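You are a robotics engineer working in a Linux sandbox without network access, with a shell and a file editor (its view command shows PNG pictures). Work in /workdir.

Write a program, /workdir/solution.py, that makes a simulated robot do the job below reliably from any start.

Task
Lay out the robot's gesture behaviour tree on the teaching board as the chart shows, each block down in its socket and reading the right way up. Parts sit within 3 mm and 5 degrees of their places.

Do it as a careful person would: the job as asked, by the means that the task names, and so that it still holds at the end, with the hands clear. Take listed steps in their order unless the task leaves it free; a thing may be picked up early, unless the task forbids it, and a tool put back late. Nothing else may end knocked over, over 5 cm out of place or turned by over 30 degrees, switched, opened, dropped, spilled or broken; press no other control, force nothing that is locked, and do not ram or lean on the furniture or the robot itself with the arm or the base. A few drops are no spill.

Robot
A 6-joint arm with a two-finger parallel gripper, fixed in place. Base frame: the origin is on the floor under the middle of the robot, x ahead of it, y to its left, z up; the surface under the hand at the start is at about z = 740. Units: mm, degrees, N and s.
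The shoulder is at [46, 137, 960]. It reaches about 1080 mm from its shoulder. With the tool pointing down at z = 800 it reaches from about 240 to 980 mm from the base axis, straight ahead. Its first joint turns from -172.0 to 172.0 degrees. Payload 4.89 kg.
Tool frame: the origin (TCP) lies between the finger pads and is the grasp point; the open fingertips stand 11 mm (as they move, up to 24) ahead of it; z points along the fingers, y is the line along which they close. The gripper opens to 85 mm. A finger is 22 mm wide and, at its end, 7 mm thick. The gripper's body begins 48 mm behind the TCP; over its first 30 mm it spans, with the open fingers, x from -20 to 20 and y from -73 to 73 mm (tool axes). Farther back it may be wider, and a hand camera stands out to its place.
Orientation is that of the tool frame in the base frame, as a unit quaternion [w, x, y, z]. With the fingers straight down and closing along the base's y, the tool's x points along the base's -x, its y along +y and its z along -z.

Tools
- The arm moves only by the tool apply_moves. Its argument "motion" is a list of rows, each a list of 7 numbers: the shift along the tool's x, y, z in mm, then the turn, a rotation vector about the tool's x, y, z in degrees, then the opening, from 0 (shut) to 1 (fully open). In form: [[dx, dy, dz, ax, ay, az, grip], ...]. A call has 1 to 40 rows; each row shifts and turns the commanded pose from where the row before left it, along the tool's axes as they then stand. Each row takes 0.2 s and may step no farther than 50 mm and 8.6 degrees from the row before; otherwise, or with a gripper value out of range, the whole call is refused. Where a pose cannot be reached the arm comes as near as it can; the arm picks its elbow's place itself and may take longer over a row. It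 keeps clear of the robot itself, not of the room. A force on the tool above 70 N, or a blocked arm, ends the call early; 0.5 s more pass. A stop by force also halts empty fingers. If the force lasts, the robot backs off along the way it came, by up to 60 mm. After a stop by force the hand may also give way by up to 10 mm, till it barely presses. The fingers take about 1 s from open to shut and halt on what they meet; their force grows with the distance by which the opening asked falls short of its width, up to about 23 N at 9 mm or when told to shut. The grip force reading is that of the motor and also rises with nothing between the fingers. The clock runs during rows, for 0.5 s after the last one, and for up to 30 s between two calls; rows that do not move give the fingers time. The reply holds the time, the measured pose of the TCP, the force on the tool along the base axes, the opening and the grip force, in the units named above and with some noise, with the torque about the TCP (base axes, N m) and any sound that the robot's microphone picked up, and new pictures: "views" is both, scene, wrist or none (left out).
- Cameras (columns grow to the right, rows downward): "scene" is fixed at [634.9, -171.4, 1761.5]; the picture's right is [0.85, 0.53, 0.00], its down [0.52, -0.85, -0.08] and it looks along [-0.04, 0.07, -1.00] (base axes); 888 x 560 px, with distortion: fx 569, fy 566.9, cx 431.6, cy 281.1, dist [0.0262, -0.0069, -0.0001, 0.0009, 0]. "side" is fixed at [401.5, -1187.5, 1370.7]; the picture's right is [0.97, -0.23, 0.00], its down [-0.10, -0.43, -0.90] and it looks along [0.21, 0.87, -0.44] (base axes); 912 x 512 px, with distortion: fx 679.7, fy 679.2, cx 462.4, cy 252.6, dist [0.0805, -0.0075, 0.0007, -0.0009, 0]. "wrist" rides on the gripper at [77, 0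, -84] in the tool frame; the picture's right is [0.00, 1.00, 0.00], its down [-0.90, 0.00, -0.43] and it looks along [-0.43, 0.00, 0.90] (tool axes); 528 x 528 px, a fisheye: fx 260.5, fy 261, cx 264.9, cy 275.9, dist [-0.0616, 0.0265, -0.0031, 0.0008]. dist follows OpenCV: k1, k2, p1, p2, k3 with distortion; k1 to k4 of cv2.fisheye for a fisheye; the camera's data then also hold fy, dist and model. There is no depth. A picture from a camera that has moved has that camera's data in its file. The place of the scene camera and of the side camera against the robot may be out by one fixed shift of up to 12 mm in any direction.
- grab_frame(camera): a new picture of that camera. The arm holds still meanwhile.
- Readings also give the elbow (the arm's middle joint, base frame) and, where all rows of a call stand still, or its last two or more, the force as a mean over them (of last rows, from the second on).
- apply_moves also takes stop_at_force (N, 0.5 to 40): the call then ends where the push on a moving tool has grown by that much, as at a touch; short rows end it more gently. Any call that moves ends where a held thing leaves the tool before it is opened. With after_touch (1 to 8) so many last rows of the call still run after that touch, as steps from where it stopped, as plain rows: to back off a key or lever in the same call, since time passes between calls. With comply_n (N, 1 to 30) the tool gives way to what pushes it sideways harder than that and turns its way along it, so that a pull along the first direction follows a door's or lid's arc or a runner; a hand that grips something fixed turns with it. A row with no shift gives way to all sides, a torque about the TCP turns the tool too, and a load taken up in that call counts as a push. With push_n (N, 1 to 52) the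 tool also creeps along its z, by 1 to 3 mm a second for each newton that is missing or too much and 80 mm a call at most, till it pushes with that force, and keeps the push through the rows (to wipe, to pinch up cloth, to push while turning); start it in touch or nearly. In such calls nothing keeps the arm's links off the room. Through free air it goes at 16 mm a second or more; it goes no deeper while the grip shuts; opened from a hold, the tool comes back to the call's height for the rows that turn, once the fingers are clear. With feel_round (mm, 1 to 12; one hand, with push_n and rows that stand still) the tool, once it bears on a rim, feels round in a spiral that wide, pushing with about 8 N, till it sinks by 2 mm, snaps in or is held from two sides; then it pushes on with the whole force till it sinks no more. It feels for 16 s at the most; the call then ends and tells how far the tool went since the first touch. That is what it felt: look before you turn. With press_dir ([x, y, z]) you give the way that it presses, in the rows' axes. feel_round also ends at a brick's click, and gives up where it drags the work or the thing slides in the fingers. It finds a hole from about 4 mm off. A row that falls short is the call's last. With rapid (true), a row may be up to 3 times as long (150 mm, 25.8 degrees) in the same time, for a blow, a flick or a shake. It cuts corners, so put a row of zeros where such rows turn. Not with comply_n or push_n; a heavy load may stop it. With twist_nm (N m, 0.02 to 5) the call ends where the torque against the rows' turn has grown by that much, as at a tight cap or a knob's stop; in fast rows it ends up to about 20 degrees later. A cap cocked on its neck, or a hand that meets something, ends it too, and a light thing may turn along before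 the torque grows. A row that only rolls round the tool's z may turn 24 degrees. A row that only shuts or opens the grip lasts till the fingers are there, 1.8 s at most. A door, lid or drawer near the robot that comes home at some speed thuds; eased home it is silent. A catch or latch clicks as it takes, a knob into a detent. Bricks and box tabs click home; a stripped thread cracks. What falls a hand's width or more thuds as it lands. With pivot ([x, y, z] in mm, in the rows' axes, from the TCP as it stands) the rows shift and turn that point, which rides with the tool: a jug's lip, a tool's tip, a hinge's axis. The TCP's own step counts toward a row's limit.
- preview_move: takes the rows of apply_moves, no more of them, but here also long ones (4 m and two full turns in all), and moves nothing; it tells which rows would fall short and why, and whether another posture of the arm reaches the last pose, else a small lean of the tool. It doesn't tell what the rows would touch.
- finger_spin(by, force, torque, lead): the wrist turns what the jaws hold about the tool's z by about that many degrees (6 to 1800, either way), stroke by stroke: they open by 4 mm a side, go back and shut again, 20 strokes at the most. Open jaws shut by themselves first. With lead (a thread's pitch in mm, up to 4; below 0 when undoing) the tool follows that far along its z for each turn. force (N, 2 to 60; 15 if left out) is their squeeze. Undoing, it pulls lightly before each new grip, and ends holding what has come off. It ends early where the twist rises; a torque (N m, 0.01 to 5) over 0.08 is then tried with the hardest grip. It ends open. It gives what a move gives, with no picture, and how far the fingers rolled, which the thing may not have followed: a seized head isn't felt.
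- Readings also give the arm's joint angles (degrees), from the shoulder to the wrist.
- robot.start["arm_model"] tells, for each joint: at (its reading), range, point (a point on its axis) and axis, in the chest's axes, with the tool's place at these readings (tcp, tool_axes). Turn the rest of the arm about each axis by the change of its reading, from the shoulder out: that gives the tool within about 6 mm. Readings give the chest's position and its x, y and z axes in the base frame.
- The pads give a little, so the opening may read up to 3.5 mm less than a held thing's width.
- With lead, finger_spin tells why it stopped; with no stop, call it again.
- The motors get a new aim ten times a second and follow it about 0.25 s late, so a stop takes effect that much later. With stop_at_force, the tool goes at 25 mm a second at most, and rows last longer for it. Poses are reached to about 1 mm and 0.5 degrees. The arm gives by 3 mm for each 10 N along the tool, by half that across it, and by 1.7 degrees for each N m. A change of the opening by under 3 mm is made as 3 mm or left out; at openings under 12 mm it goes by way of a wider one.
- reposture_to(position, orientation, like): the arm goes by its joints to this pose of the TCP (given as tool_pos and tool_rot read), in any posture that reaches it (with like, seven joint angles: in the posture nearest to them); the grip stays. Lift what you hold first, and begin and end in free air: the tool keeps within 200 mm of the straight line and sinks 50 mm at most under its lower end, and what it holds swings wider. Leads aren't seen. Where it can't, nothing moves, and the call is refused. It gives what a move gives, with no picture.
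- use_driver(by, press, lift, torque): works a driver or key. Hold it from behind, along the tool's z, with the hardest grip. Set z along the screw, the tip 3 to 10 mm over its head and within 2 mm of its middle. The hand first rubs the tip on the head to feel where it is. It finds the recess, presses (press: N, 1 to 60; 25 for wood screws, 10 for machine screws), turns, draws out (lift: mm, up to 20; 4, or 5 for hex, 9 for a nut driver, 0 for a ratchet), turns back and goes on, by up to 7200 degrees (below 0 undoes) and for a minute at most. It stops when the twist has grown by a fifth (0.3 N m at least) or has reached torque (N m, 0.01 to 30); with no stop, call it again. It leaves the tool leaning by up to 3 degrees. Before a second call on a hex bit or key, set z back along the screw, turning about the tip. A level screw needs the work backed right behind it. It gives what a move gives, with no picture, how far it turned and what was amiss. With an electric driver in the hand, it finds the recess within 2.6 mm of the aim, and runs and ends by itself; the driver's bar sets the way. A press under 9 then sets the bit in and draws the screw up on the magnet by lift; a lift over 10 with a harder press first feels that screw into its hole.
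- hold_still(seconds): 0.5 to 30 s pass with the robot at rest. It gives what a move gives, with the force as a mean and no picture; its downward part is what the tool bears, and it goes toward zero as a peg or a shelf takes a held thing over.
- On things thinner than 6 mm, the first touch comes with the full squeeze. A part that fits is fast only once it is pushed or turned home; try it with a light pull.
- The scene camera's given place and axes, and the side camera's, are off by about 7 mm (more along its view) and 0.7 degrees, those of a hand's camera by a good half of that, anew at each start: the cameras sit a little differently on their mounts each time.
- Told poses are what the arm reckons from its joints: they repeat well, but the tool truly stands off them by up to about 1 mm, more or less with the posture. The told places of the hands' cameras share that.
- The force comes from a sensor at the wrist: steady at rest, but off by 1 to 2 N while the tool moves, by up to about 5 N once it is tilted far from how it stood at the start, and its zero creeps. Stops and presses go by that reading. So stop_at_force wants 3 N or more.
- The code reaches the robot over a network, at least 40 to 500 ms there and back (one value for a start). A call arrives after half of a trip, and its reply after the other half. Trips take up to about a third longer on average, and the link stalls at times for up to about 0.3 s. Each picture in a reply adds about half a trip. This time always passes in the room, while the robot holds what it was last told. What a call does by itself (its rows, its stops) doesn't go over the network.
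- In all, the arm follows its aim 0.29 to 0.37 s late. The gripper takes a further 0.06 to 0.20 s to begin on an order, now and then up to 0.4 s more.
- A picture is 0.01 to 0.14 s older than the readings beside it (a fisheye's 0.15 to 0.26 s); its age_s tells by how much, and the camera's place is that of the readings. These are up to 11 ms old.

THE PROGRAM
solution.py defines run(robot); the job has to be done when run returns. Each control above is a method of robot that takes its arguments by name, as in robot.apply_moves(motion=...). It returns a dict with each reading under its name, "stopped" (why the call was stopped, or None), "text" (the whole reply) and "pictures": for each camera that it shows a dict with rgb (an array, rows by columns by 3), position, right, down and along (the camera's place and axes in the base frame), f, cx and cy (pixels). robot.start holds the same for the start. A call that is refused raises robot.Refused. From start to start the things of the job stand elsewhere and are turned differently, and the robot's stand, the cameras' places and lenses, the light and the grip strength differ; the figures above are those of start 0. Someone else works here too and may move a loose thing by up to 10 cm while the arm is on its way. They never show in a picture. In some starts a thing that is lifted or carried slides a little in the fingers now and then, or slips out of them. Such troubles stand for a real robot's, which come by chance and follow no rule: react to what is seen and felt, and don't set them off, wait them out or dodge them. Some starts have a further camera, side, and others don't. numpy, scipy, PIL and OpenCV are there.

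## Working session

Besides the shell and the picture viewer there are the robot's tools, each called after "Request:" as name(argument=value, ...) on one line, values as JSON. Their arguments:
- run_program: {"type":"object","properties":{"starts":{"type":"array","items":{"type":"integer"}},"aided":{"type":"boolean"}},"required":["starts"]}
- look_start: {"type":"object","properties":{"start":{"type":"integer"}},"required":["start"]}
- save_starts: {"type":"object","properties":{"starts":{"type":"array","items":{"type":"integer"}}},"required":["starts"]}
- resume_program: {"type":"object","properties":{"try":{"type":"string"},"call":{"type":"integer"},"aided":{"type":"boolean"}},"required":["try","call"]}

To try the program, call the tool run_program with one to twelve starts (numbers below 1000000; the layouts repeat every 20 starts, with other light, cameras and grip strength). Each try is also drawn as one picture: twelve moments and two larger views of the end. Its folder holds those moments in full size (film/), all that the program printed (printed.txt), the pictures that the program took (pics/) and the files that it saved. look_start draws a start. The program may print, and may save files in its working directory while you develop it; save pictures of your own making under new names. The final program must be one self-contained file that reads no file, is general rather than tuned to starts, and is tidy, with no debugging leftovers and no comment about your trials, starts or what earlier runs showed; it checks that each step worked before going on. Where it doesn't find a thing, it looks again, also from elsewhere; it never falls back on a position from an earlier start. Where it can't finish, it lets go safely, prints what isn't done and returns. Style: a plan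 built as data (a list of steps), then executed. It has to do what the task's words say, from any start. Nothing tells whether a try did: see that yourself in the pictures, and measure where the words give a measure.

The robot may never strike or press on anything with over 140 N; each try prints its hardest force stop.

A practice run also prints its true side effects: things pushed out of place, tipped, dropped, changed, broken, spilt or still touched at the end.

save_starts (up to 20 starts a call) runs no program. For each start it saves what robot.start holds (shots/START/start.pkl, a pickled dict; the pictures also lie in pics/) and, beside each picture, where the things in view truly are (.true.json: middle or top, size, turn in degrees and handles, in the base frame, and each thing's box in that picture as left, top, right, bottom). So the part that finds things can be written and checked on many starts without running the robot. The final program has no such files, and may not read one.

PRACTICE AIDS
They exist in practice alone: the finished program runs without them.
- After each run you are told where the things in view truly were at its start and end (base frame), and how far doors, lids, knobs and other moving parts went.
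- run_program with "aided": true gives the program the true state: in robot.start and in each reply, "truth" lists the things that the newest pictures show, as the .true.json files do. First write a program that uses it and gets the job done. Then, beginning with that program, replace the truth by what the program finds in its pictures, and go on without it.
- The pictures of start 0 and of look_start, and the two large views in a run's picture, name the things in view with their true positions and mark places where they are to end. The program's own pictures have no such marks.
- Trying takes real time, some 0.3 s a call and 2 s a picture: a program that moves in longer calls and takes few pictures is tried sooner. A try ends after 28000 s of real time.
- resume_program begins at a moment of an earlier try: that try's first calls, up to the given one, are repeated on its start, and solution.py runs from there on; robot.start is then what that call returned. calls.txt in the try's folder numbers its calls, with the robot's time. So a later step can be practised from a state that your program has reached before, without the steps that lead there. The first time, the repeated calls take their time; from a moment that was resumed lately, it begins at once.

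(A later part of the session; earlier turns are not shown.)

View /workdir/v/m0.png

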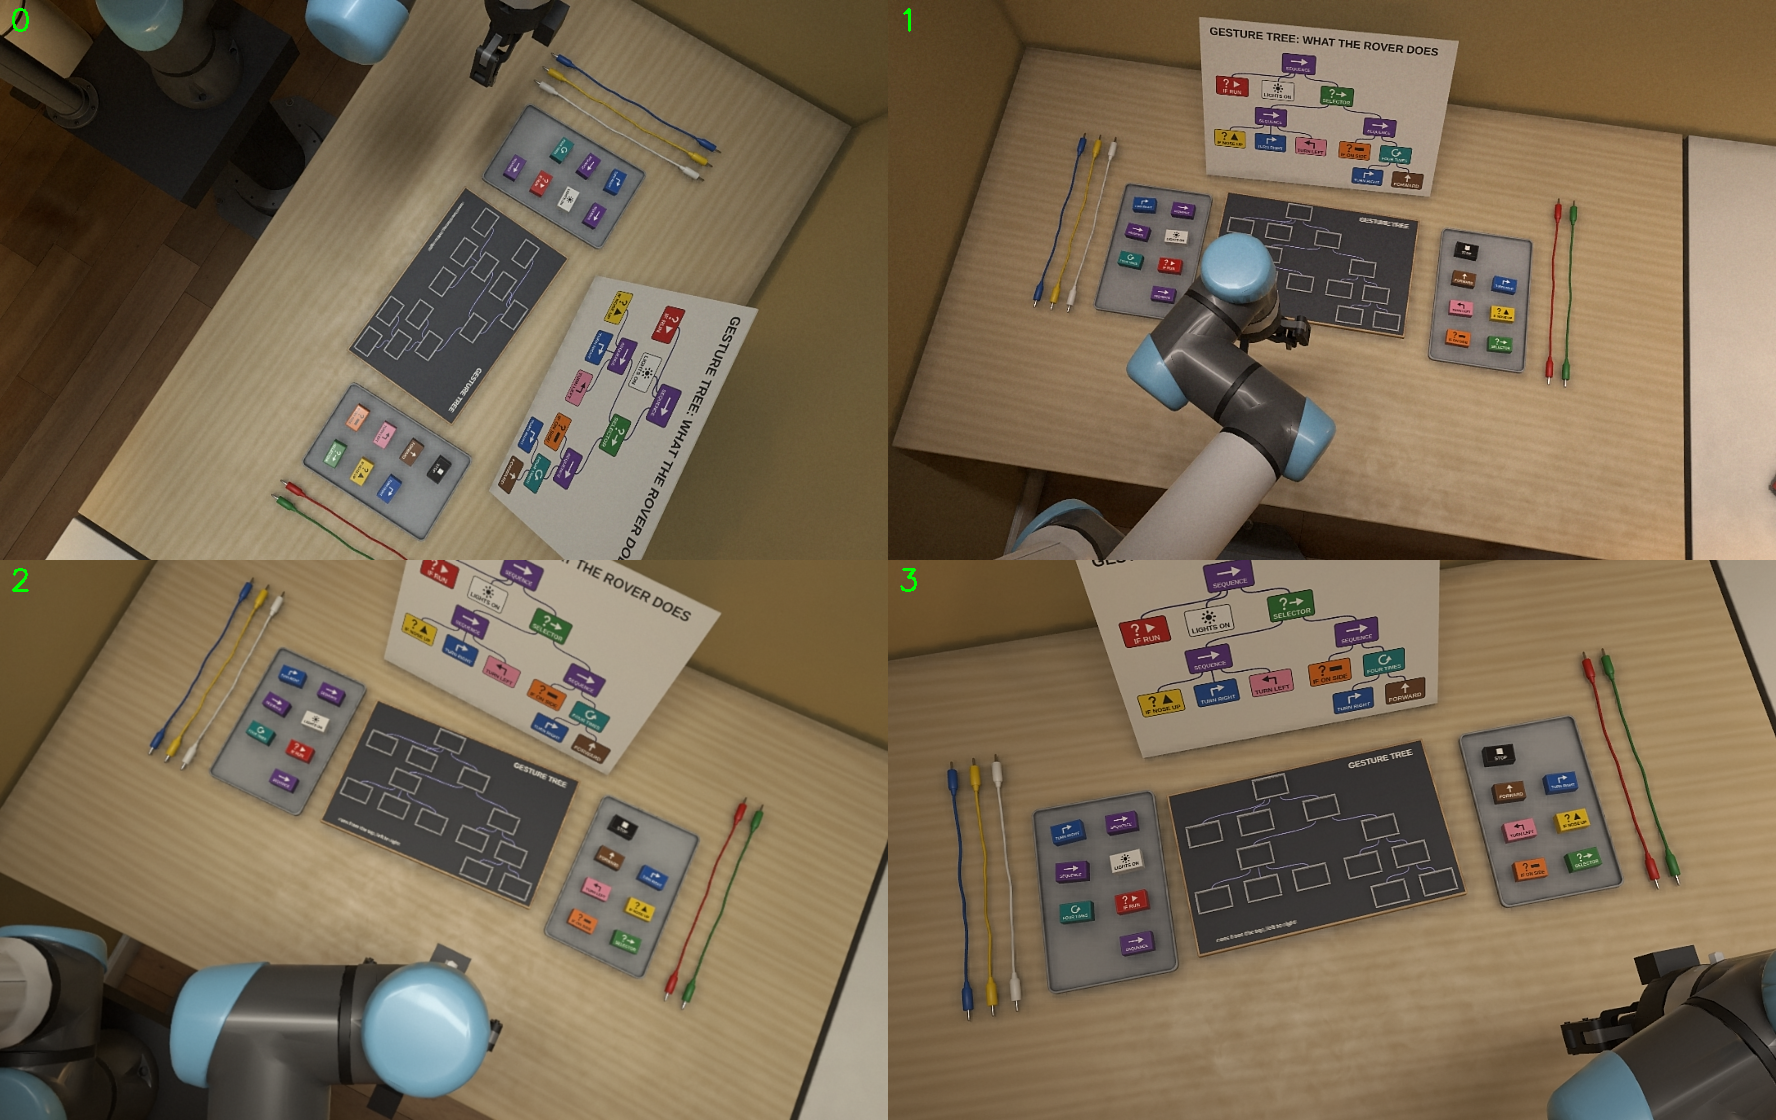

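View /workdir/v/m1.png

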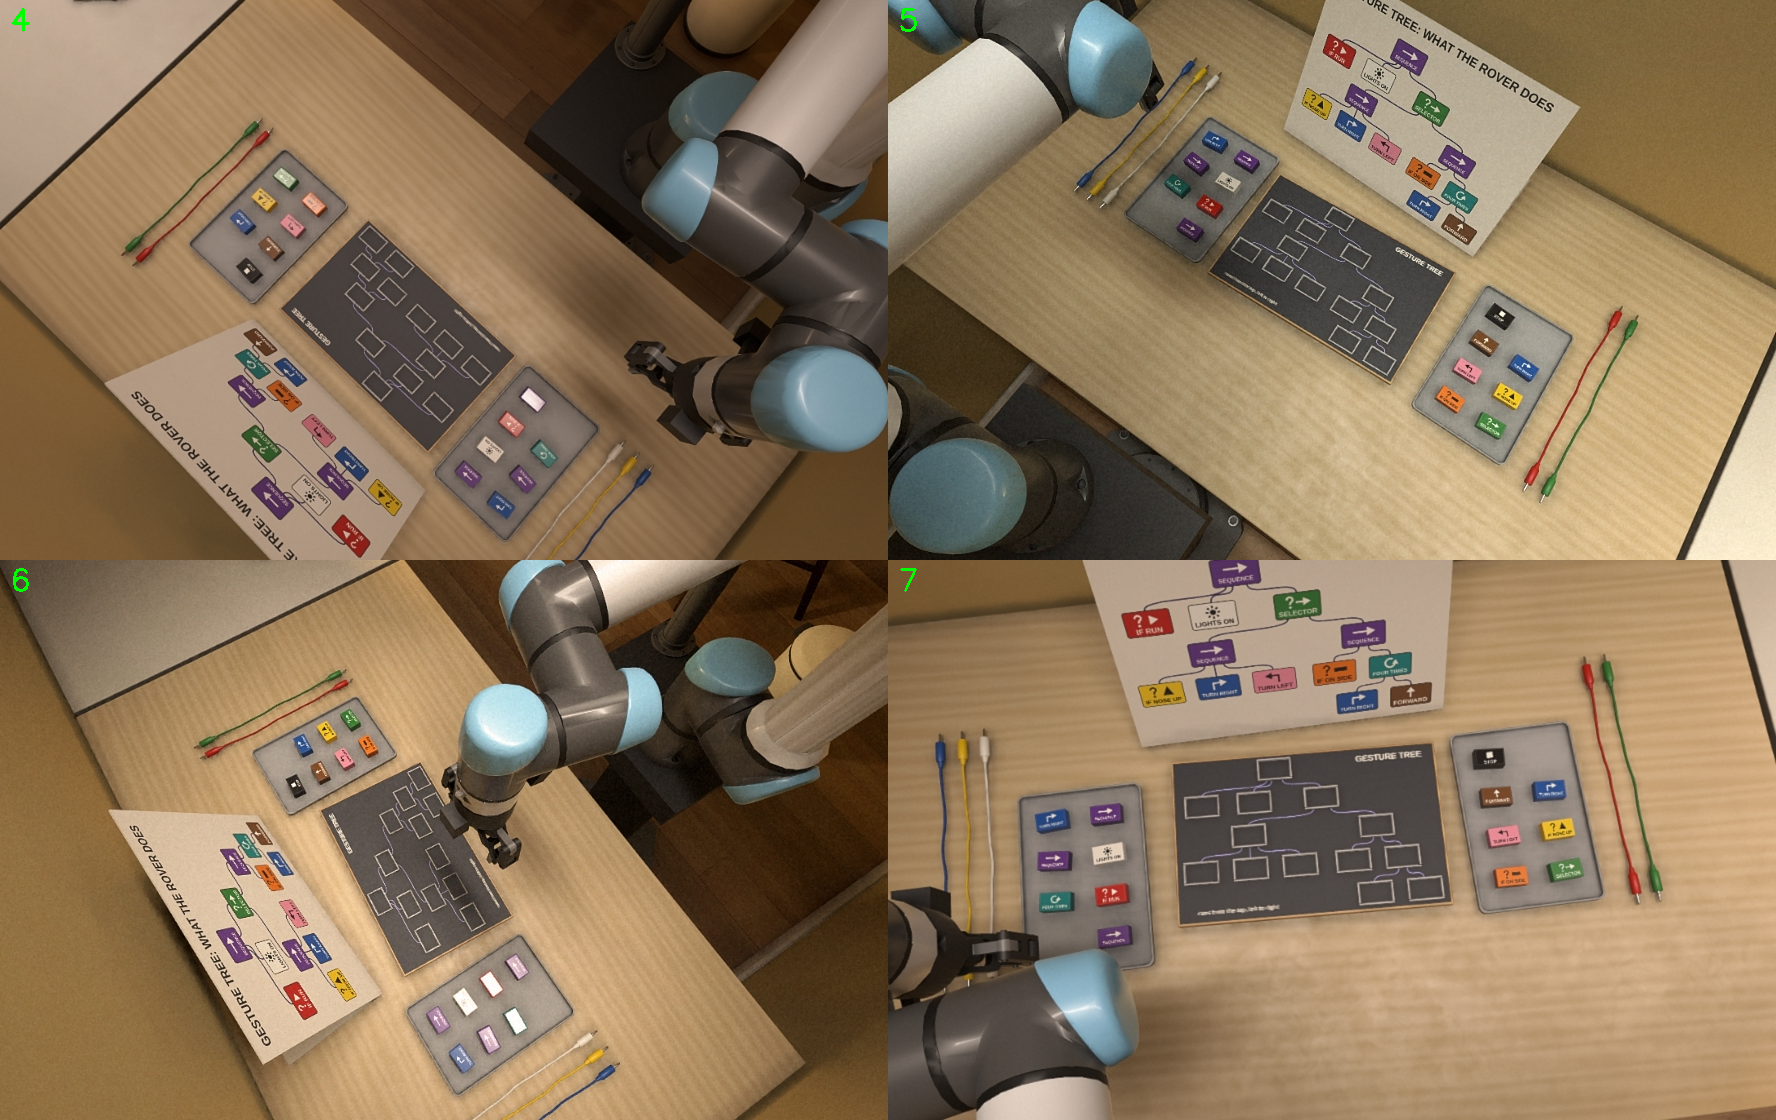

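View /workdir/v/m2.png

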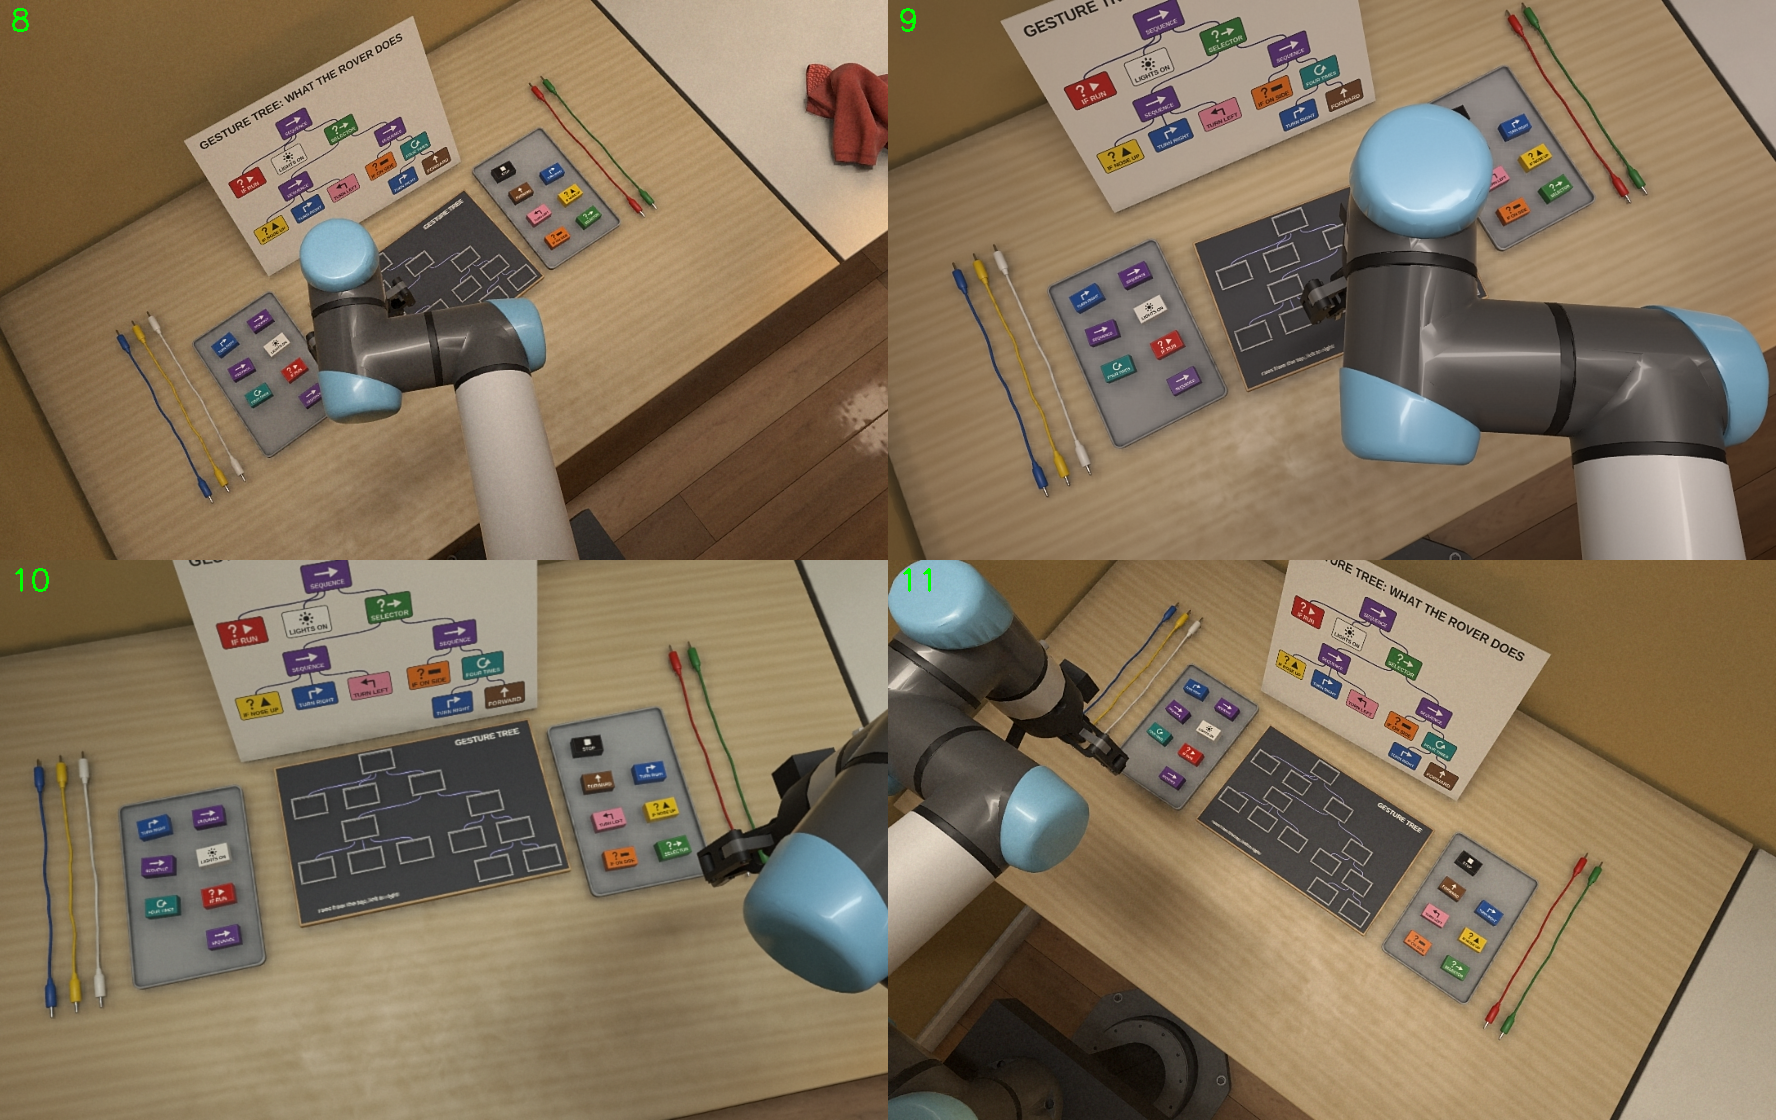

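```bash
cd /workdir; python3 -c "
import json,glob
for s in range(20):
    T={}
    for f in glob.glob(f'shots/{s}/pics/*.true.json'):
        for t in json.load(open(f))['things']:
            T[(t['name'],tuple(t['centre']))]=t
    b=[t for t in T.values() if t['name']=='teaching board'][0]
    print(s,b['centre'],b['yaw'],b['size'])
    print('    ',' '.join('%s(%d,%d,%d|%d)'%(t['name'][:4],t['centre'][0]-b['centre'][0],t['centre'][1]-b['centre'][1],t['centre'][2],t['yaw']) for t in sorted(T.values(),key=lambda t:(t['name'],t['centre'][0])) if 'block' in t['name']), set(t['name'] for t in T.values() if 'block' not in t['name'])-{'teaching board','white jack plug','yellow jack plug'})
"
```

```text
0 [657.0, -111.0, 749.0] -93.0 [360.0, 226.0, 19.0]
     anti(11,-259,753|-89) cloc(66,-331,753|-94) cloc(121,333,753|-86) forw(66,-259,753|-93) ligh(66,261,753|-87) nose(11,-331,753|-89) repe(11,333,753|-94) run (11,261,753|-88) sele(-44,-331,753|-87) sequ(-44,261,753|-89) sequ(66,333,753|-95) sequ(121,261,753|-90) side(-44,-259,753|-92) set()
1 [665.0, -100.0, 749.0] -91.0 [360.0, 226.0, 19.0]
     anti(-47,-270,753|-89) cloc(8,-342,753|-93) cloc(63,322,753|-85) forw(8,-270,753|-93) ligh(8,250,753|-87) nose(-47,-342,753|-89) repe(-47,322,753|-94) run (-47,250,753|-88) sele(-102,-342,753|-87) sequ(-102,250,753|-89) sequ(8,322,753|-95) sequ(63,250,753|-90) side(-102,-270,753|-92) {'node tray'}
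2 [650.0, -255.0, 749.0] -87.0 [360.0, 226.0, 19.0]
     anti(-32,-265,753|-89) cloc(23,-337,753|-93) cloc(78,327,753|-85) forw(23,-265,753|-93) ligh(23,255,753|-87) nose(-32,-337,753|-89) repe(-32,327,753|-94) run (-32,255,753|-88) sele(-87,-337,753|-87) sequ(-87,255,753|-89) sequ(23,327,753|-95) sequ(78,255,753|-90) side(-87,-265,753|-92) set()
3 [652.0, -198.0, 749.0] -87.0 [360.0, 226.0, 19.0]
     anti(-34,-272,753|-89) cloc(21,-344,753|-93) cloc(76,320,753|-85) forw(21,-272,753|-93) ligh(21,248,753|-87) nose(-34,-344,753|-89) repe(-34,320,753|-94) run (-34,248,753|-88) sele(-89,-344,753|-87) sequ(-89,248,753|-89) sequ(21,320,753|-95) sequ(76,248,753|-90) side(-89,-272,753|-92) {'red jack plug', 'green jack plug'}
4 [583.0, -150.0, 749.0] -91.0 [360.0, 226.0, 19.0]
     anti(-14,-268,753|-89) cloc(40,-340,753|-94) cloc(95,322,753|-86) forw(41,-268,753|-93) ligh(40,250,753|-87) nose(-15,-340,753|-89) repe(-15,322,753|-94) run (-15,250,753|-88) sele(-70,-340,753|-87) sequ(-70,250,753|-89) sequ(40,322,753|-95) sequ(95,250,753|-90) side(-69,-268,753|-92) set()
5 [587.0, -147.0, 749.0] -88.0 [360.0, 226.0, 19.0]
     anti(-19,-273,753|-89) cloc(36,-345,753|-94) cloc(91,319,753|-86) forw(36,-273,753|-93) ligh(36,247,753|-87) nose(-19,-345,753|-89) repe(-19,319,753|-94) run (-19,247,753|-88) sele(-74,-345,753|-87) sequ(-74,247,753|-89) sequ(36,319,753|-95) sequ(91,247,753|-90) side(-74,-273,753|-92) {'node tray'}
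6 [615.0, -64.0, 749.0] -94.0 [360.0, 226.0, 19.0]
     anti(3,-256,753|-89) cloc(58,-328,753|-94) cloc(113,336,753|-86) forw(58,-256,753|-93) ligh(58,264,753|-87) nose(3,-328,753|-89) repe(3,336,753|-94) run (3,264,753|-88) sele(-52,-328,753|-87) sequ(-52,264,753|-89) sequ(58,336,753|-95) sequ(113,264,753|-90) side(-52,-256,753|-92) {'node tray', 'tree chart'}
7 [658.0, -116.0, 749.0] -92.0 [360.0, 226.0, 19.0]
     anti(-40,-254,753|-89) cloc(15,-326,753|-94) cloc(58,338,753|-86) forw(15,-254,753|-93) ligh(3,266,753|-87) nose(-40,-326,753|-89) repe(-52,338,753|-94) run (-52,266,753|-88) sele(-95,-326,753|-87) sequ(-107,266,753|-89) sequ(3,338,753|-95) sequ(58,266,753|-90) side(-95,-254,753|-92) set()
8 [615.0, -219.0, 749.0] -85.0 [360.0, 226.0, 19.0]
     anti(3,-251,753|-89) cloc(58,-323,753|-93) cloc(112,345,753|-83) forw(58,-251,753|-93) ligh(60,271,753|-85) nose(3,-323,753|-89) repe(2,340,753|-91) run (5,269,753|-86) sele(-52,-323,753|-87) sequ(-50,266,753|-87) sequ(57,343,753|-93) sequ(115,273,753|-87) side(-52,-251,753|-92) {'node tray'}
9 [657.0, -158.0, 749.0] -95.0 [360.0, 226.0, 19.0]
     anti(20,-260,753|-87) cloc(77,-330,753|-92) cloc(121,330,753|-85) forw(75,-258,753|-92) ligh(66,258,753|-87) nose(22,-332,753|-87) repe(11,330,753|-94) run (11,258,753|-88) sele(-33,-333,753|-85) sequ(-44,258,753|-89) sequ(66,330,753|-95) sequ(121,258,753|-90) side(-35,-261,753|-90) {'node tray'}
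10 [622.0, 26.0, 749.0] -89.0 [360.0, 226.0, 19.0]
     anti(-54,-246,753|-89) cloc(1,-318,753|-93) cloc(56,346,753|-85) forw(1,-246,753|-93) ligh(1,274,753|-87) nose(-54,-318,753|-89) repe(-54,346,753|-94) run (-54,274,753|-88) sele(-109,-318,753|-87) sequ(-109,274,753|-89) sequ(1,346,753|-95) sequ(56,274,753|-90) side(-109,-246,753|-92) {'red jack plug', 'green jack plug'}
11 [686.0, -111.0, 749.0] -90.0 [360.0, 226.0, 19.0]
     anti(-18,-259,753|-89) cloc(37,-331,753|-93) cloc(92,333,753|-85) forw(37,-259,753|-93) ligh(37,261,753|-87) nose(-18,-331,753|-89) repe(-18,333,753|-94) run (-18,261,753|-88) sele(-73,-331,753|-87) sequ(-73,261,753|-89) sequ(37,333,753|-95) sequ(92,261,753|-90) side(-73,-259,753|-92) {'node tray'}
12 [624.0, -62.0, 749.0] -87.0 [360.0, 226.0, 19.0]
     anti(-6,-258,753|-89) cloc(49,-330,753|-94) cloc(104,334,753|-86) forw(49,-258,753|-93) ligh(49,262,753|-87) nose(-6,-330,753|-89) repe(-6,334,753|-94) run (-6,262,753|-88) sele(-61,-330,753|-87) sequ(-61,262,753|-89) sequ(49,334,753|-95) sequ(104,262,753|-90) side(-61,-258,753|-92) set()
13 [622.0, -101.0, 749.0] -91.0 [360.0, 226.0, 19.0]
     anti(-4,-269,753|-89) cloc(51,-341,753|-93) cloc(97,320,753|-87) forw(51,-269,753|-93) ligh(40,250,753|-89) nose(-4,-341,753|-89) repe(-13,323,753|-95) run (-15,251,753|-90) sele(-59,-341,753|-87) sequ(-70,253,753|-91) sequ(42,322,753|-97) sequ(95,248,753|-92) side(-59,-269,753|-92) {'node tray', 'tree chart'}
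14 [595.0, -167.0, 749.0] -87.0 [360.0, 226.0, 19.0]
     anti(23,-253,753|-89) cloc(78,-325,753|-93) cloc(123,337,753|-87) forw(78,-253,753|-93) ligh(66,266,753|-88) nose(23,-325,753|-89) repe(13,340,753|-95) run (11,268,753|-90) sele(-32,-325,753|-87) sequ(-44,269,753|-91) sequ(68,338,753|-97) sequ(121,265,753|-91) side(-32,-253,753|-92) set()
15 [656.0, -103.0, 749.0] -86.0 [360.0, 226.0, 19.0]
     anti(-45,-267,753|-91) bloc(-19,-304,746|-92) cloc(8,-341,753|-96) cloc(72,325,753|-85) forw(10,-269,753|-95) ligh(17,253,753|-87) nose(-47,-339,753|-91) repe(-38,325,753|-94) run (-38,253,753|-88) sele(-102,-337,753|-89) sequ(-93,253,753|-89) sequ(17,325,753|-95) sequ(72,253,753|-90) side(-99,-265,753|-94) stop(65,-271,753|-96) set()
16 [647.0, -158.0, 749.0] -91.0 [360.0, 226.0, 19.0]
     anti(-35,-261,753|-87) cloc(22,-331,753|-92) cloc(81,330,753|-85) forw(20,-259,753|-92) ligh(26,258,753|-87) nose(-33,-333,753|-87) repe(-29,330,753|-94) run (-29,258,753|-88) sele(-88,-334,753|-85) sequ(-84,258,753|-89) sequ(26,330,753|-95) sequ(81,258,753|-90) side(-89,-262,753|-90) set()
17 [544.0, -121.0, 749.0] -93.0 [360.0, 226.0, 19.0]
     anti(24,-249,753|-89) cloc(79,-321,753|-94) cloc(134,343,753|-86) forw(79,-249,753|-93) ligh(79,271,753|-87) nose(24,-321,753|-89) repe(24,343,753|-94) run (24,271,753|-88) sele(-31,-321,753|-87) sequ(-31,271,753|-89) sequ(79,343,753|-95) sequ(134,271,753|-90) side(-31,-249,753|-92) {'node tray'}
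18 [580.0, -267.0, 749.0] -89.0 [360.0, 226.0, 19.0]
     anti(-12,-253,753|-89) cloc(43,-325,753|-93) cloc(98,339,753|-85) forw(43,-253,753|-93) ligh(43,267,753|-87) nose(-12,-325,753|-89) repe(-12,339,753|-94) run (-12,267,753|-88) sele(-67,-325,753|-87) sequ(-67,267,753|-89) sequ(43,339,753|-95) sequ(98,267,753|-90) side(-67,-253,753|-92) {'node tray', 'white patch lead'}
19 [601.0, -113.0, 749.0] -88.0 [360.0, 226.0, 19.0]
     anti(17,-257,753|-89) bloc(44,-293,746|-90) cloc(72,-329,753|-94) cloc(131,331,753|-89) forw(72,-257,753|-93) ligh(71,263,753|-90) nose(17,-329,753|-89) repe(21,338,753|-97) run (17,266,753|-92) sele(-38,-329,753|-87) sequ(-38,269,753|-93) sequ(76,335,753|-99) sequ(126,259,753|-93) side(-38,-257,753|-92) {'red jack plug'}
```

```bash
cd /workdir; python3 -c "
import cv2,numpy as np,json
a=cv2.imread('v/m3.png');b=cv2.imread('v/m4.png')
cv2.imwrite('v/m34.png',cv2.resize(np.vstack([a,b]),None,fx=.75,fy=.75,interpolation=cv2.INTER_AREA))
ims=[cv2.imread(f'shots/{s}/pics/000_wrist.png') for s in [1,6,8,9,13,16]]
cv2.imwrite('v/w.png',np.vstack([np.hstack(ims[:3]),np.hstack(ims[3:])]))
import glob
seen=set()
for f in sorted(glob.glob('shots/*/pics/*.true.json')):
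    for t in json.load(open(f))['things']:
        if t['name'] not in seen:
            seen.add(t['name']); print(f,t)
for s in (6,13):
  for f in sorted(glob.glob(f'shots/{s}/pics/*.true.json')):
    for t in json.load(open(f))['things']:
        if t['name'] in ('tree chart','teaching board','node tray'): print(f,t)
"
```

```text
shots/0/pics/000_scene.true.json {'name': 'teaching board', 'centre': [657.0, -111.0, 749.0], 'size': [360.0, 226.0, 19.0], 'yaw': -93.0, 'tilt': 0, 'foot_top_z': [740.0, 759.0], 'box': [347, 186, 569, 426]}
shots/0/pics/000_scene.true.json {'name': 'sequence block', 'centre': [613.0, 150.0, 753.0], 'size': [40.0, 24.0, 18.0], 'yaw': -89.0, 'tilt': 0, 'foot_top_z': [744.0, 762.0], 'box': [503, 154, 527, 182]}
shots/0/pics/000_scene.true.json {'name': 'run condition block', 'centre': [668.0, 150.0, 753.0], 'size': [40.0, 24.0, 18.0], 'yaw': -88.0, 'tilt': 0, 'foot_top_z': [744.0, 762.0], 'box': [529, 170, 553, 198]}
shots/0/pics/000_scene.true.json {'name': 'lights block', 'centre': [723.0, 150.0, 753.0], 'size': [40.0, 24.0, 18.0], 'yaw': -87.0, 'tilt': 0, 'foot_top_z': [744.0, 762.0], 'box': [555, 186, 580, 213]}
shots/0/pics/000_scene.true.json {'name': 'selector block', 'centre': [613.0, -442.0, 753.0], 'size': [40.0, 24.0, 18.0], 'yaw': -87.0, 'tilt': 0, 'foot_top_z': [744.0, 762.0], 'box': [323, 439, 347, 469]}
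shots/0/pics/000_scene.true.json {'name': 'nose-up condition block', 'centre': [668.0, -442.0, 753.0], 'size': [40.0, 24.0, 18.0], 'yaw': -89.0, 'tilt': 0, 'foot_top_z': [744.0, 762.0], 'box': [350, 456, 374, 486]}
shots/0/pics/000_scene.true.json {'name': 'clockwise block', 'centre': [723.0, -442.0, 753.0], 'size': [40.0, 24.0, 18.0], 'yaw': -94.0, 'tilt': 0, 'foot_top_z': [744.0, 762.0], 'box': [376, 473, 402, 504]}
shots/0/pics/000_scene.true.json {'name': 'anticlockwise block', 'centre': [668.0, -370.0, 753.0], 'size': [40.0, 24.0, 18.0], 'yaw': -89.0, 'tilt': 0, 'foot_top_z': [744.0, 762.0], 'box': [372, 420, 397, 449]}
shots/0/pics/000_scene.true.json {'name': 'side condition block', 'centre': [613.0, -370.0, 753.0], 'size': [40.0, 24.0, 18.0], 'yaw': -92.0, 'tilt': 0, 'foot_top_z': [744.0, 762.0], 'box': [345, 403, 370, 432]}
shots/0/pics/000_scene.true.json {'name': 'repeat block', 'centre': [668.0, 222.0, 753.0], 'size': [40.0, 24.0, 18.0], 'yaw': -94.0, 'tilt': 0, 'foot_top_z': [744.0, 762.0], 'box': [549, 137, 574, 165]}
shots/0/pics/000_scene.true.json {'name': 'forward block', 'centre': [723.0, -370.0, 753.0], 'size': [40.0, 24.0, 18.0], 'yaw': -93.0, 'tilt': 0, 'foot_top_z': [744.0, 762.0], 'box': [399, 437, 424, 467]}
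shots/0/pics/000_scene.true.json {'name': 'white jack plug', 'centre': [582.0, 311.0, 746.0], 'size': [12.0, 12.0, 50.0], 'yaw': -90.0, 'tilt': 90, 'foot_top_z': [739.0, 753.0], 'box': [533, 79, 558, 95]}
shots/0/pics/000_scene.true.json {'name': 'yellow jack plug', 'centre': [582.0, 341.0, 746.0], 'size': [12.0, 12.0, 50.0], 'yaw': -90.0, 'tilt': 90, 'foot_top_z': [739.0, 753.0], 'box': [542, 66, 566, 82]}
shots/1/pics/000_scene.true.json {'name': 'node tray', 'centre': [645.0, 186.0, 746.0], 'size': [166.0, 250.0, 12.0], 'yaw': -90.0, 'tilt': 0, 'foot_top_z': [740.0, 752.0], 'box': [205, 183, 325, 320]}
shots/10/pics/000_scene.true.json {'name': 'red jack plug', 'centre': [482.0, -381.0, 746.0], 'size': [12.0, 12.0, 50.0], 'yaw': -90.0, 'tilt': 90, 'foot_top_z': [739.0, 753.0]}
shots/10/pics/000_scene.true.json {'name': 'green jack plug', 'centre': [482.0, -409.0, 746.0], 'size': [12.0, 12.0, 50.0], 'yaw': -90.0, 'tilt': 90, 'foot_top_z': [739.0, 753.0], 'box': [758, 290, 769, 304]}
shots/13/pics/000_scene.true.json {'name': 'tree chart', 'centre': [916.0, -90.0, 873.0], 'size': [420.0, 193.0, 265.0], 'yaw': -89.0, 'tilt': 0, 'foot_top_z': [740.0, 1005.0], 'box': [145, -7, 490, 254]}
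shots/15/pics/000_scene.true.json {'name': 'stop block', 'centre': [721.0, -374.0, 753.0], 'size': [40.0, 24.0, 18.0], 'yaw': -96.0, 'tilt': 0, 'foot_top_z': [744.0, 762.0], 'box': [239, 471, 277, 499]}
shots/15/pics/000_scene.true.json {'name': 'block tray', 'centre': [637.0, -407.0, 746.0], 'size': [166.0, 250.0, 12.0], 'yaw': -92.0, 'tilt': 0, 'foot_top_z': [740.0, 752.0], 'box': [134, 324, 303, 549]}
shots/18/pics/000_scene.true.json {'name': 'white patch lead', 'centre': [635.0, 160.0, 743.0], 'corners': [[505.0, 161.0, 746.0], [505.0, 161.0, 746.0], [765.0, 161.0, 746.0], [765.0, 161.0, 746.0]], 'top_z': 746.0, 'box': [184, 191, 210, 235]}
shots/6/pics/000_scene.true.json {'name': 'teaching board', 'centre': [615.0, -64.0, 749.0], 'size': [360.0, 226.0, 19.0], 'yaw': -94.0, 'tilt': 0, 'foot_top_z': [740.0, 759.0], 'box': [319, 200, 513, 417]}
shots/6/pics/000_scene.true.json {'name': 'node tray', 'centre': [645.0, 236.0, 746.0], 'size': [166.0, 250.0, 12.0], 'yaw': -90.0, 'tilt': 0, 'foot_top_z': [740.0, 752.0], 'box': [406, 374, 575, 537]}
shots/6/pics/000_scene.true.json {'name': 'tree chart', 'centre': [900.0, -91.0, 873.0], 'size': [420.0, 193.0, 265.0], 'yaw': -85.0, 'tilt': 0, 'foot_top_z': [740.0, 1005.0], 'box': [108, 249, 382, 507]}
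shots/6/pics/000_side.true.json {'name': 'teaching board', 'centre': [615.0, -64.0, 749.0], 'size': [360.0, 226.0, 19.0], 'yaw': -94.0, 'tilt': 0, 'foot_top_z': [740.0, 759.0], 'box': [397, 219, 571, 363]}
shots/6/pics/000_side.true.json {'name': 'node tray', 'centre': [645.0, 236.0, 746.0], 'size': [166.0, 250.0, 12.0], 'yaw': -90.0, 'tilt': 0, 'foot_top_z': [740.0, 752.0], 'box': [393, 174, 529, 222]}
shots/6/pics/000_side.true.json {'name': 'tree chart', 'centre': [900.0, -91.0, 873.0], 'size': [420.0, 193.0, 265.0], 'yaw': -85.0, 'tilt': 0, 'foot_top_z': [740.0, 1005.0], 'box': [546, 66, 845, 376]}
shots/6/pics/000_wrist.true.json {'name': 'teaching board', 'centre': [615.0, -64.0, 749.0], 'size': [360.0, 226.0, 19.0], 'yaw': -94.0, 'tilt': 0, 'foot_top_z': [740.0, 759.0], 'box': [100, 178, 349, 330]}
shots/6/pics/000_wrist.true.json {'name': 'node tray', 'centre': [645.0, 236.0, 746.0], 'size': [166.0, 250.0, 12.0], 'yaw': -90.0, 'tilt': 0, 'foot_top_z': [740.0, 752.0], 'box': [343, 198, 451, 342]}
shots/6/pics/000_wrist.true.json {'name': 'tree chart', 'centre': [900.0, -91.0, 873.0], 'size': [420.0, 193.0, 265.0], 'yaw': -85.0, 'tilt': 0, 'foot_top_z': [740.0, 1005.0], 'box': [67, 332, 338, 508]}
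shots/13/pics/000_scene.true.json {'name': 'teaching board', 'centre': [622.0, -101.0, 749.0], 'size': [360.0, 226.0, 19.0], 'yaw': -91.0, 'tilt': 0, 'foot_top_z': [740.0, 759.0], 'box': [309, 205, 487, 419]}
shots/13/pics/000_scene.true.json {'name': 'node tray', 'centre': [635.0, 185.0, 746.0], 'size': [166.0, 250.0, 12.0], 'yaw': -92.0, 'tilt': 0, 'foot_top_z': [740.0, 752.0], 'box': [186, 282, 366, 491]}
shots/13/pics/000_scene.true.json {'name': 'tree chart', 'centre': [916.0, -90.0, 873.0], 'size': [420.0, 193.0, 265.0], 'yaw': -89.0, 'tilt': 0, 'foot_top_z': [740.0, 1005.0], 'box': [145, -7, 490, 254]}
shots/13/pics/000_side.true.json {'name': 'teaching board', 'centre': [622.0, -101.0, 749.0], 'size': [360.0, 226.0, 19.0], 'yaw': -91.0, 'tilt': 0, 'foot_top_z': [740.0, 759.0], 'box': [359, 258, 573, 353]}
shots/13/pics/000_side.true.json {'name': 'node tray', 'centre': [635.0, 185.0, 746.0], 'size': [166.0, 250.0, 12.0], 'yaw': -92.0, 'tilt': 0, 'foot_top_z': [740.0, 752.0], 'box': [319, 236, 454, 282]}
shots/13/pics/000_side.true.json {'name': 'tree chart', 'centre': [916.0, -90.0, 873.0], 'size': [420.0, 193.0, 265.0], 'yaw': -89.0, 'tilt': 0, 'foot_top_z': [740.0, 1005.0], 'box': [472, 127, 686, 311]}
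shots/13/pics/000_wrist.true.json {'name': 'teaching board', 'centre': [622.0, -101.0, 749.0], 'size': [360.0, 226.0, 19.0], 'yaw': -91.0, 'tilt': 0, 'foot_top_z': [740.0, 759.0], 'box': [141, 191, 381, 320]}
shots/13/pics/000_wrist.true.json {'name': 'node tray', 'centre': [635.0, 185.0, 746.0], 'size': [166.0, 250.0, 12.0], 'yaw': -92.0, 'tilt': 0, 'foot_top_z': [740.0, 752.0], 'box': [362, 192, 463, 331]}
shots/13/pics/000_wrist.true.json {'name': 'tree chart', 'centre': [916.0, -90.0, 873.0], 'size': [420.0, 193.0, 265.0], 'yaw': -89.0, 'tilt': 0, 'foot_top_z': [740.0, 1005.0], 'box': [145, 346, 383, 454]}
```

View /workdir/v/m34.png

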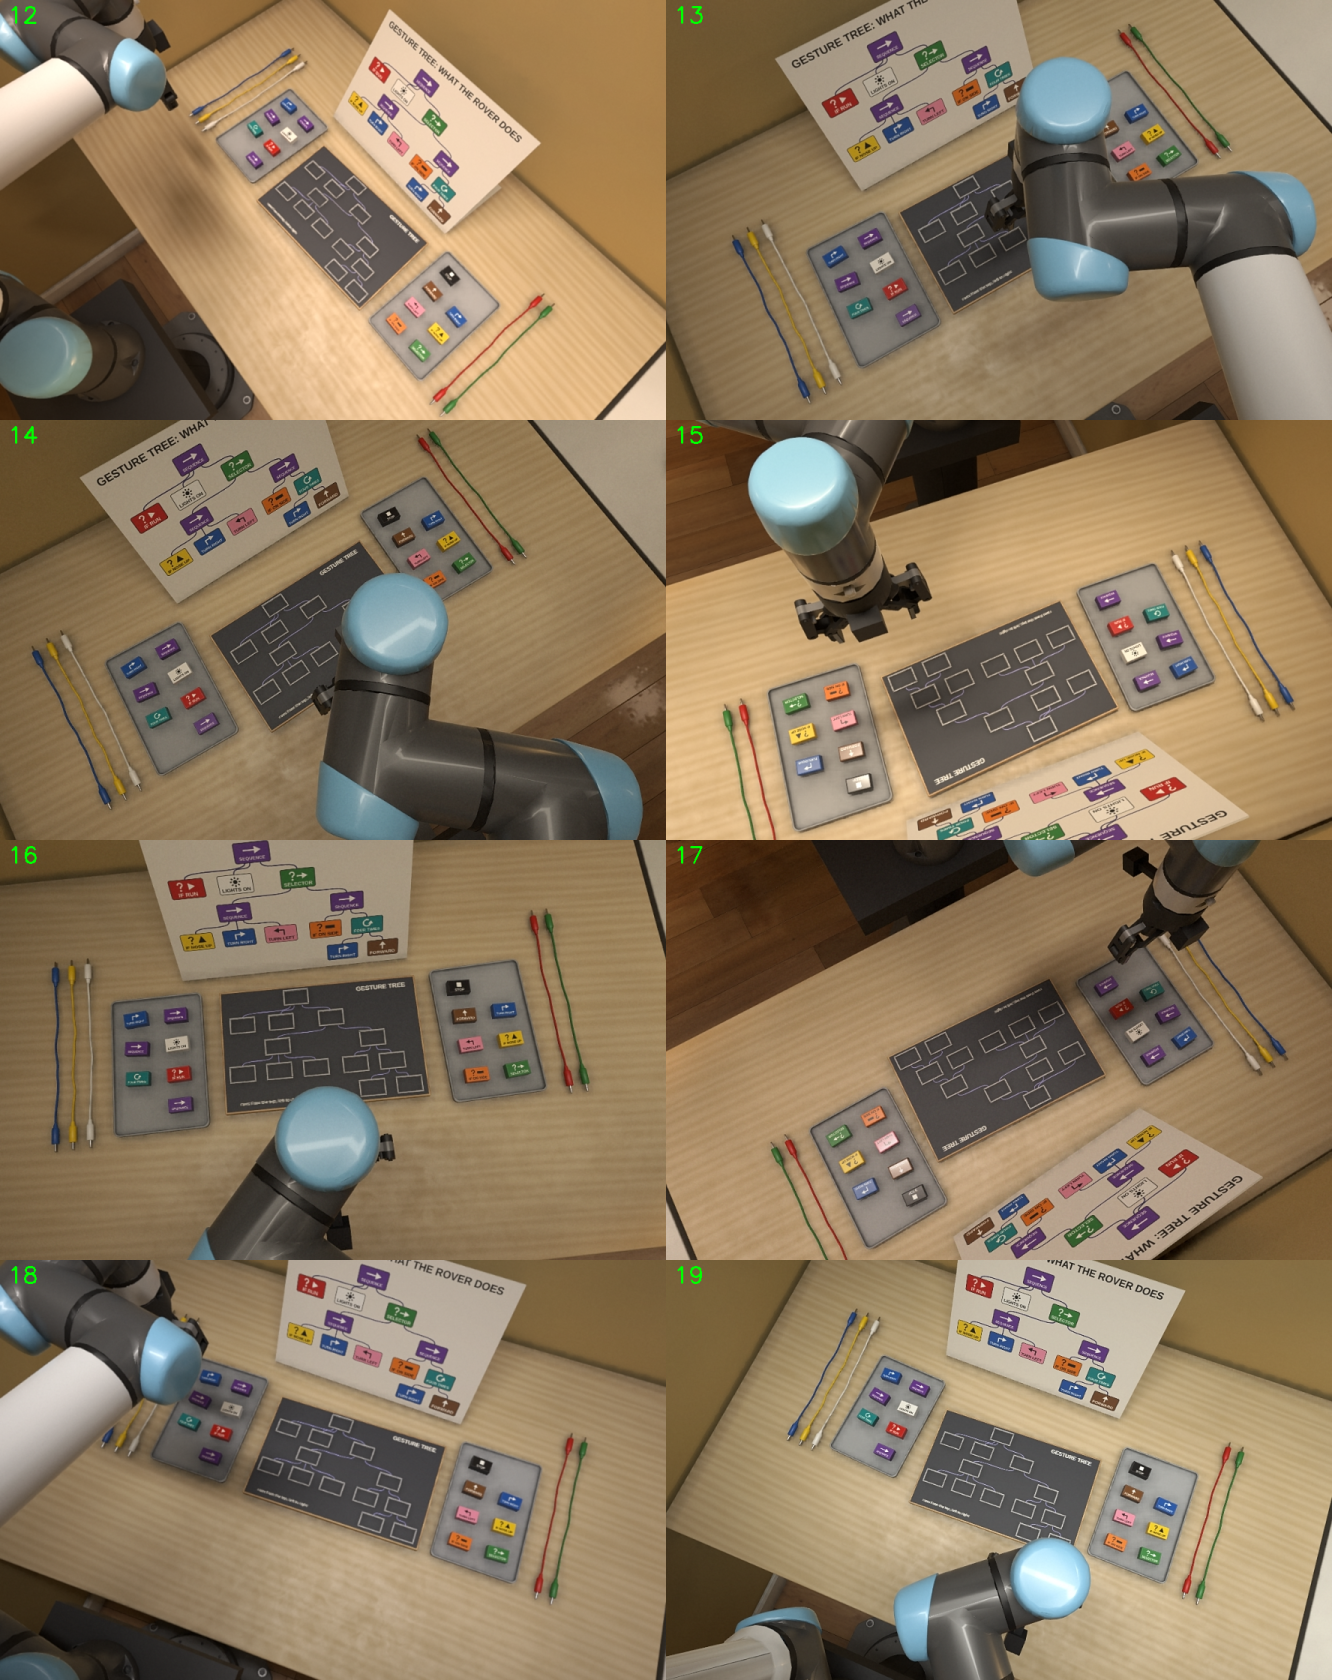

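View /workdir/v/w.png

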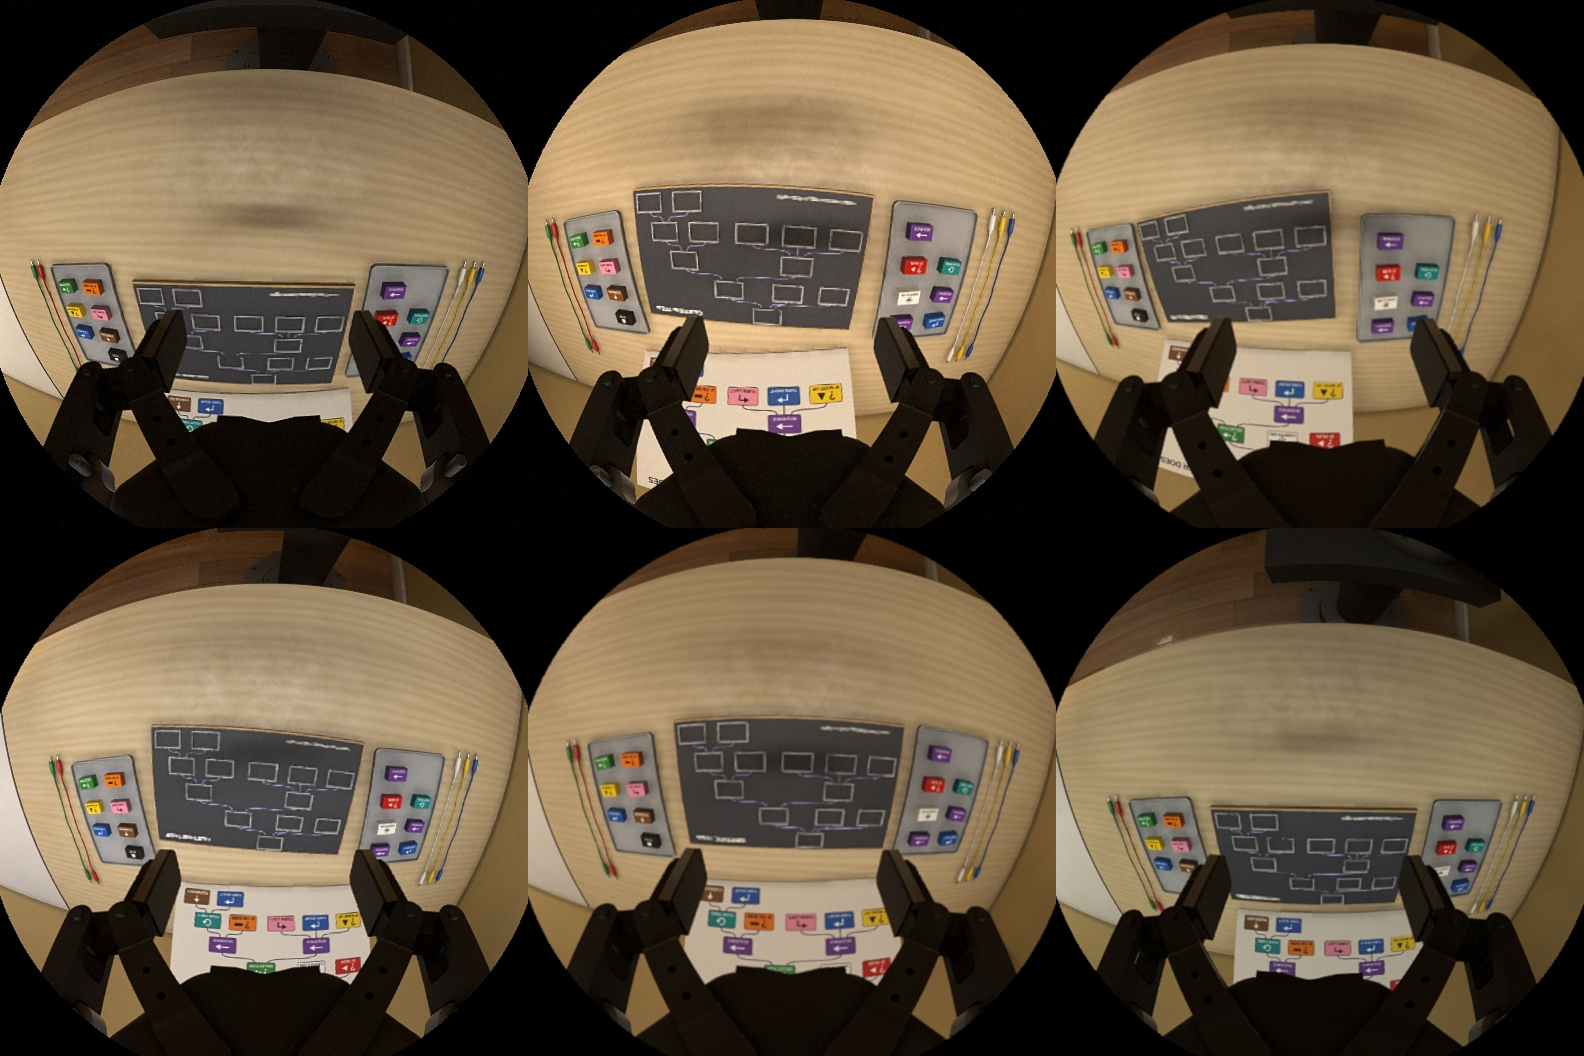

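```bash
cd /workdir; cat > solution.py <<'EOF'
import numpy as np, pickle, math
from scipy.spatial.transform import Rotation as Rot
DOWN=np.diag([-1.,1,-1])
def Rz(a): return Rot.from_euler('z',a,degrees=True).as_matrix()
def pose(r):
    w,x,y,z=r['tool_rot']; return np.array(r['tool_pos'],float),Rot.from_quat([x,y,z,w]).as_matrix()
class A:
    def __init__(s,robot):
        s.r=robot; s.last=robot.start; s.p,s.R=pose(robot.start); s.g=1.0; s.log=[]
    def go(s,p,R=None,g=None,views='none',still=2,step=45,tag='',**kw):
        p=np.array(p,float); R=s.R if R is None else R; g=s.g if g is None else g
        rv=Rot.from_matrix(s.R.T@R).as_rotvec(degrees=True)
        n=max(1,math.ceil(np.linalg.norm(p-s.p)/step),math.ceil(np.linalg.norm(rv)/8))
        rows=[];Rc=s.R
        for i in range(n):
            rows.append([*(Rc.T@(p-s.p)/n),*(rv/n),g]); Rc=Rc@Rot.from_rotvec(rv/n,degrees=True).as_matrix()
        rows+=[[0,0,0,0,0,0,g]]*still
        r=s.r.apply_moves(motion=[[float(v) for v in x] for x in rows],views=views,**kw)
        s.p,s.R,s.g=p,R,g; s.last=r
        pm,Rm=pose(r)
        print(tag,'t',r['time_s'],'cmd',p.round(1),'err',(pm-p).round(1),Rot.from_matrix(Rm@R.T).as_rotvec(degrees=True).round(2),'F',r['contact_force'],'w',r['width'],r['finger_force'],r['stopped'])
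        if r['stopped']: print(r['text']); s.p=pm
        s.log.append((tag,r))
        return r
def run(robot):
    a=A(robot)
    T=robot.start['truth']
    if isinstance(T,dict): T=T['things']
    b=[t for t in T if t['name']=='teaching board'][0]
    bx,by,_=b['centre']
    r=a.go([bx,by,950],DOWN,views='wrist',tag='over')
    print(r['text'])
    a.go([bx+30,by,860],DOWN,views='wrist',tag='b860')
    a.go([bx+30,by+100,810],DOWN,views='wrist',tag='b810l')
    a.go([bx+30,by-100,810],DOWN,views='wrist',tag='b810r')
    a.go([bx-30,by-100,790],DOWN,views='wrist',tag='b790')
    a.go([bx+90,by+50,790],DOWN,views='wrist',tag='b790')
    a.go([bx,by,860],Rz(45)@DOWN,views='wrist',tag='y45')
    a.go([bx,by+30,860],Rz(90)@DOWN,views='wrist',tag='y90')
    a.go([bx,by,860],Rz(-45)@DOWN,views='wrist',tag='y-45')
    a.go([bx,by-30,860],Rz(-90)@DOWN,views='wrist',tag='y-90')
    a.go([bx+60,by,930],Rot.from_euler('y',-35,degrees=True).as_matrix()@DOWN,views='wrist',tag='chart')
    a.go([bx,by,900],DOWN,tag='mid')
    for y in (186,-406):
        a.go([730,y,900],DOWN,views='wrist',tag='tray900')
        a.go([720,y,810],DOWN,views='wrist',tag='tray810')
        a.go([790,y,810],DOWN,views='wrist',tag='tray810')
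        a.go([730,y,900],DOWN)
    a.go([613,150,900],DOWN,g=0.65)
    a.go([613,150,800],Rz(1)@DOWN,views='wrist',tag='pre')
    a.go([613,150,772],views='wrist',tag='pre2',stop_at_force=8)
    a.go([613,150,768],g=0,views='wrist',tag='grip',still=6)
    a.go([613,150,800],views='both',tag='lift')
    pickle.dump(a.log,open('log.pkl','wb'))
EOF
```

```text
(no output)
```

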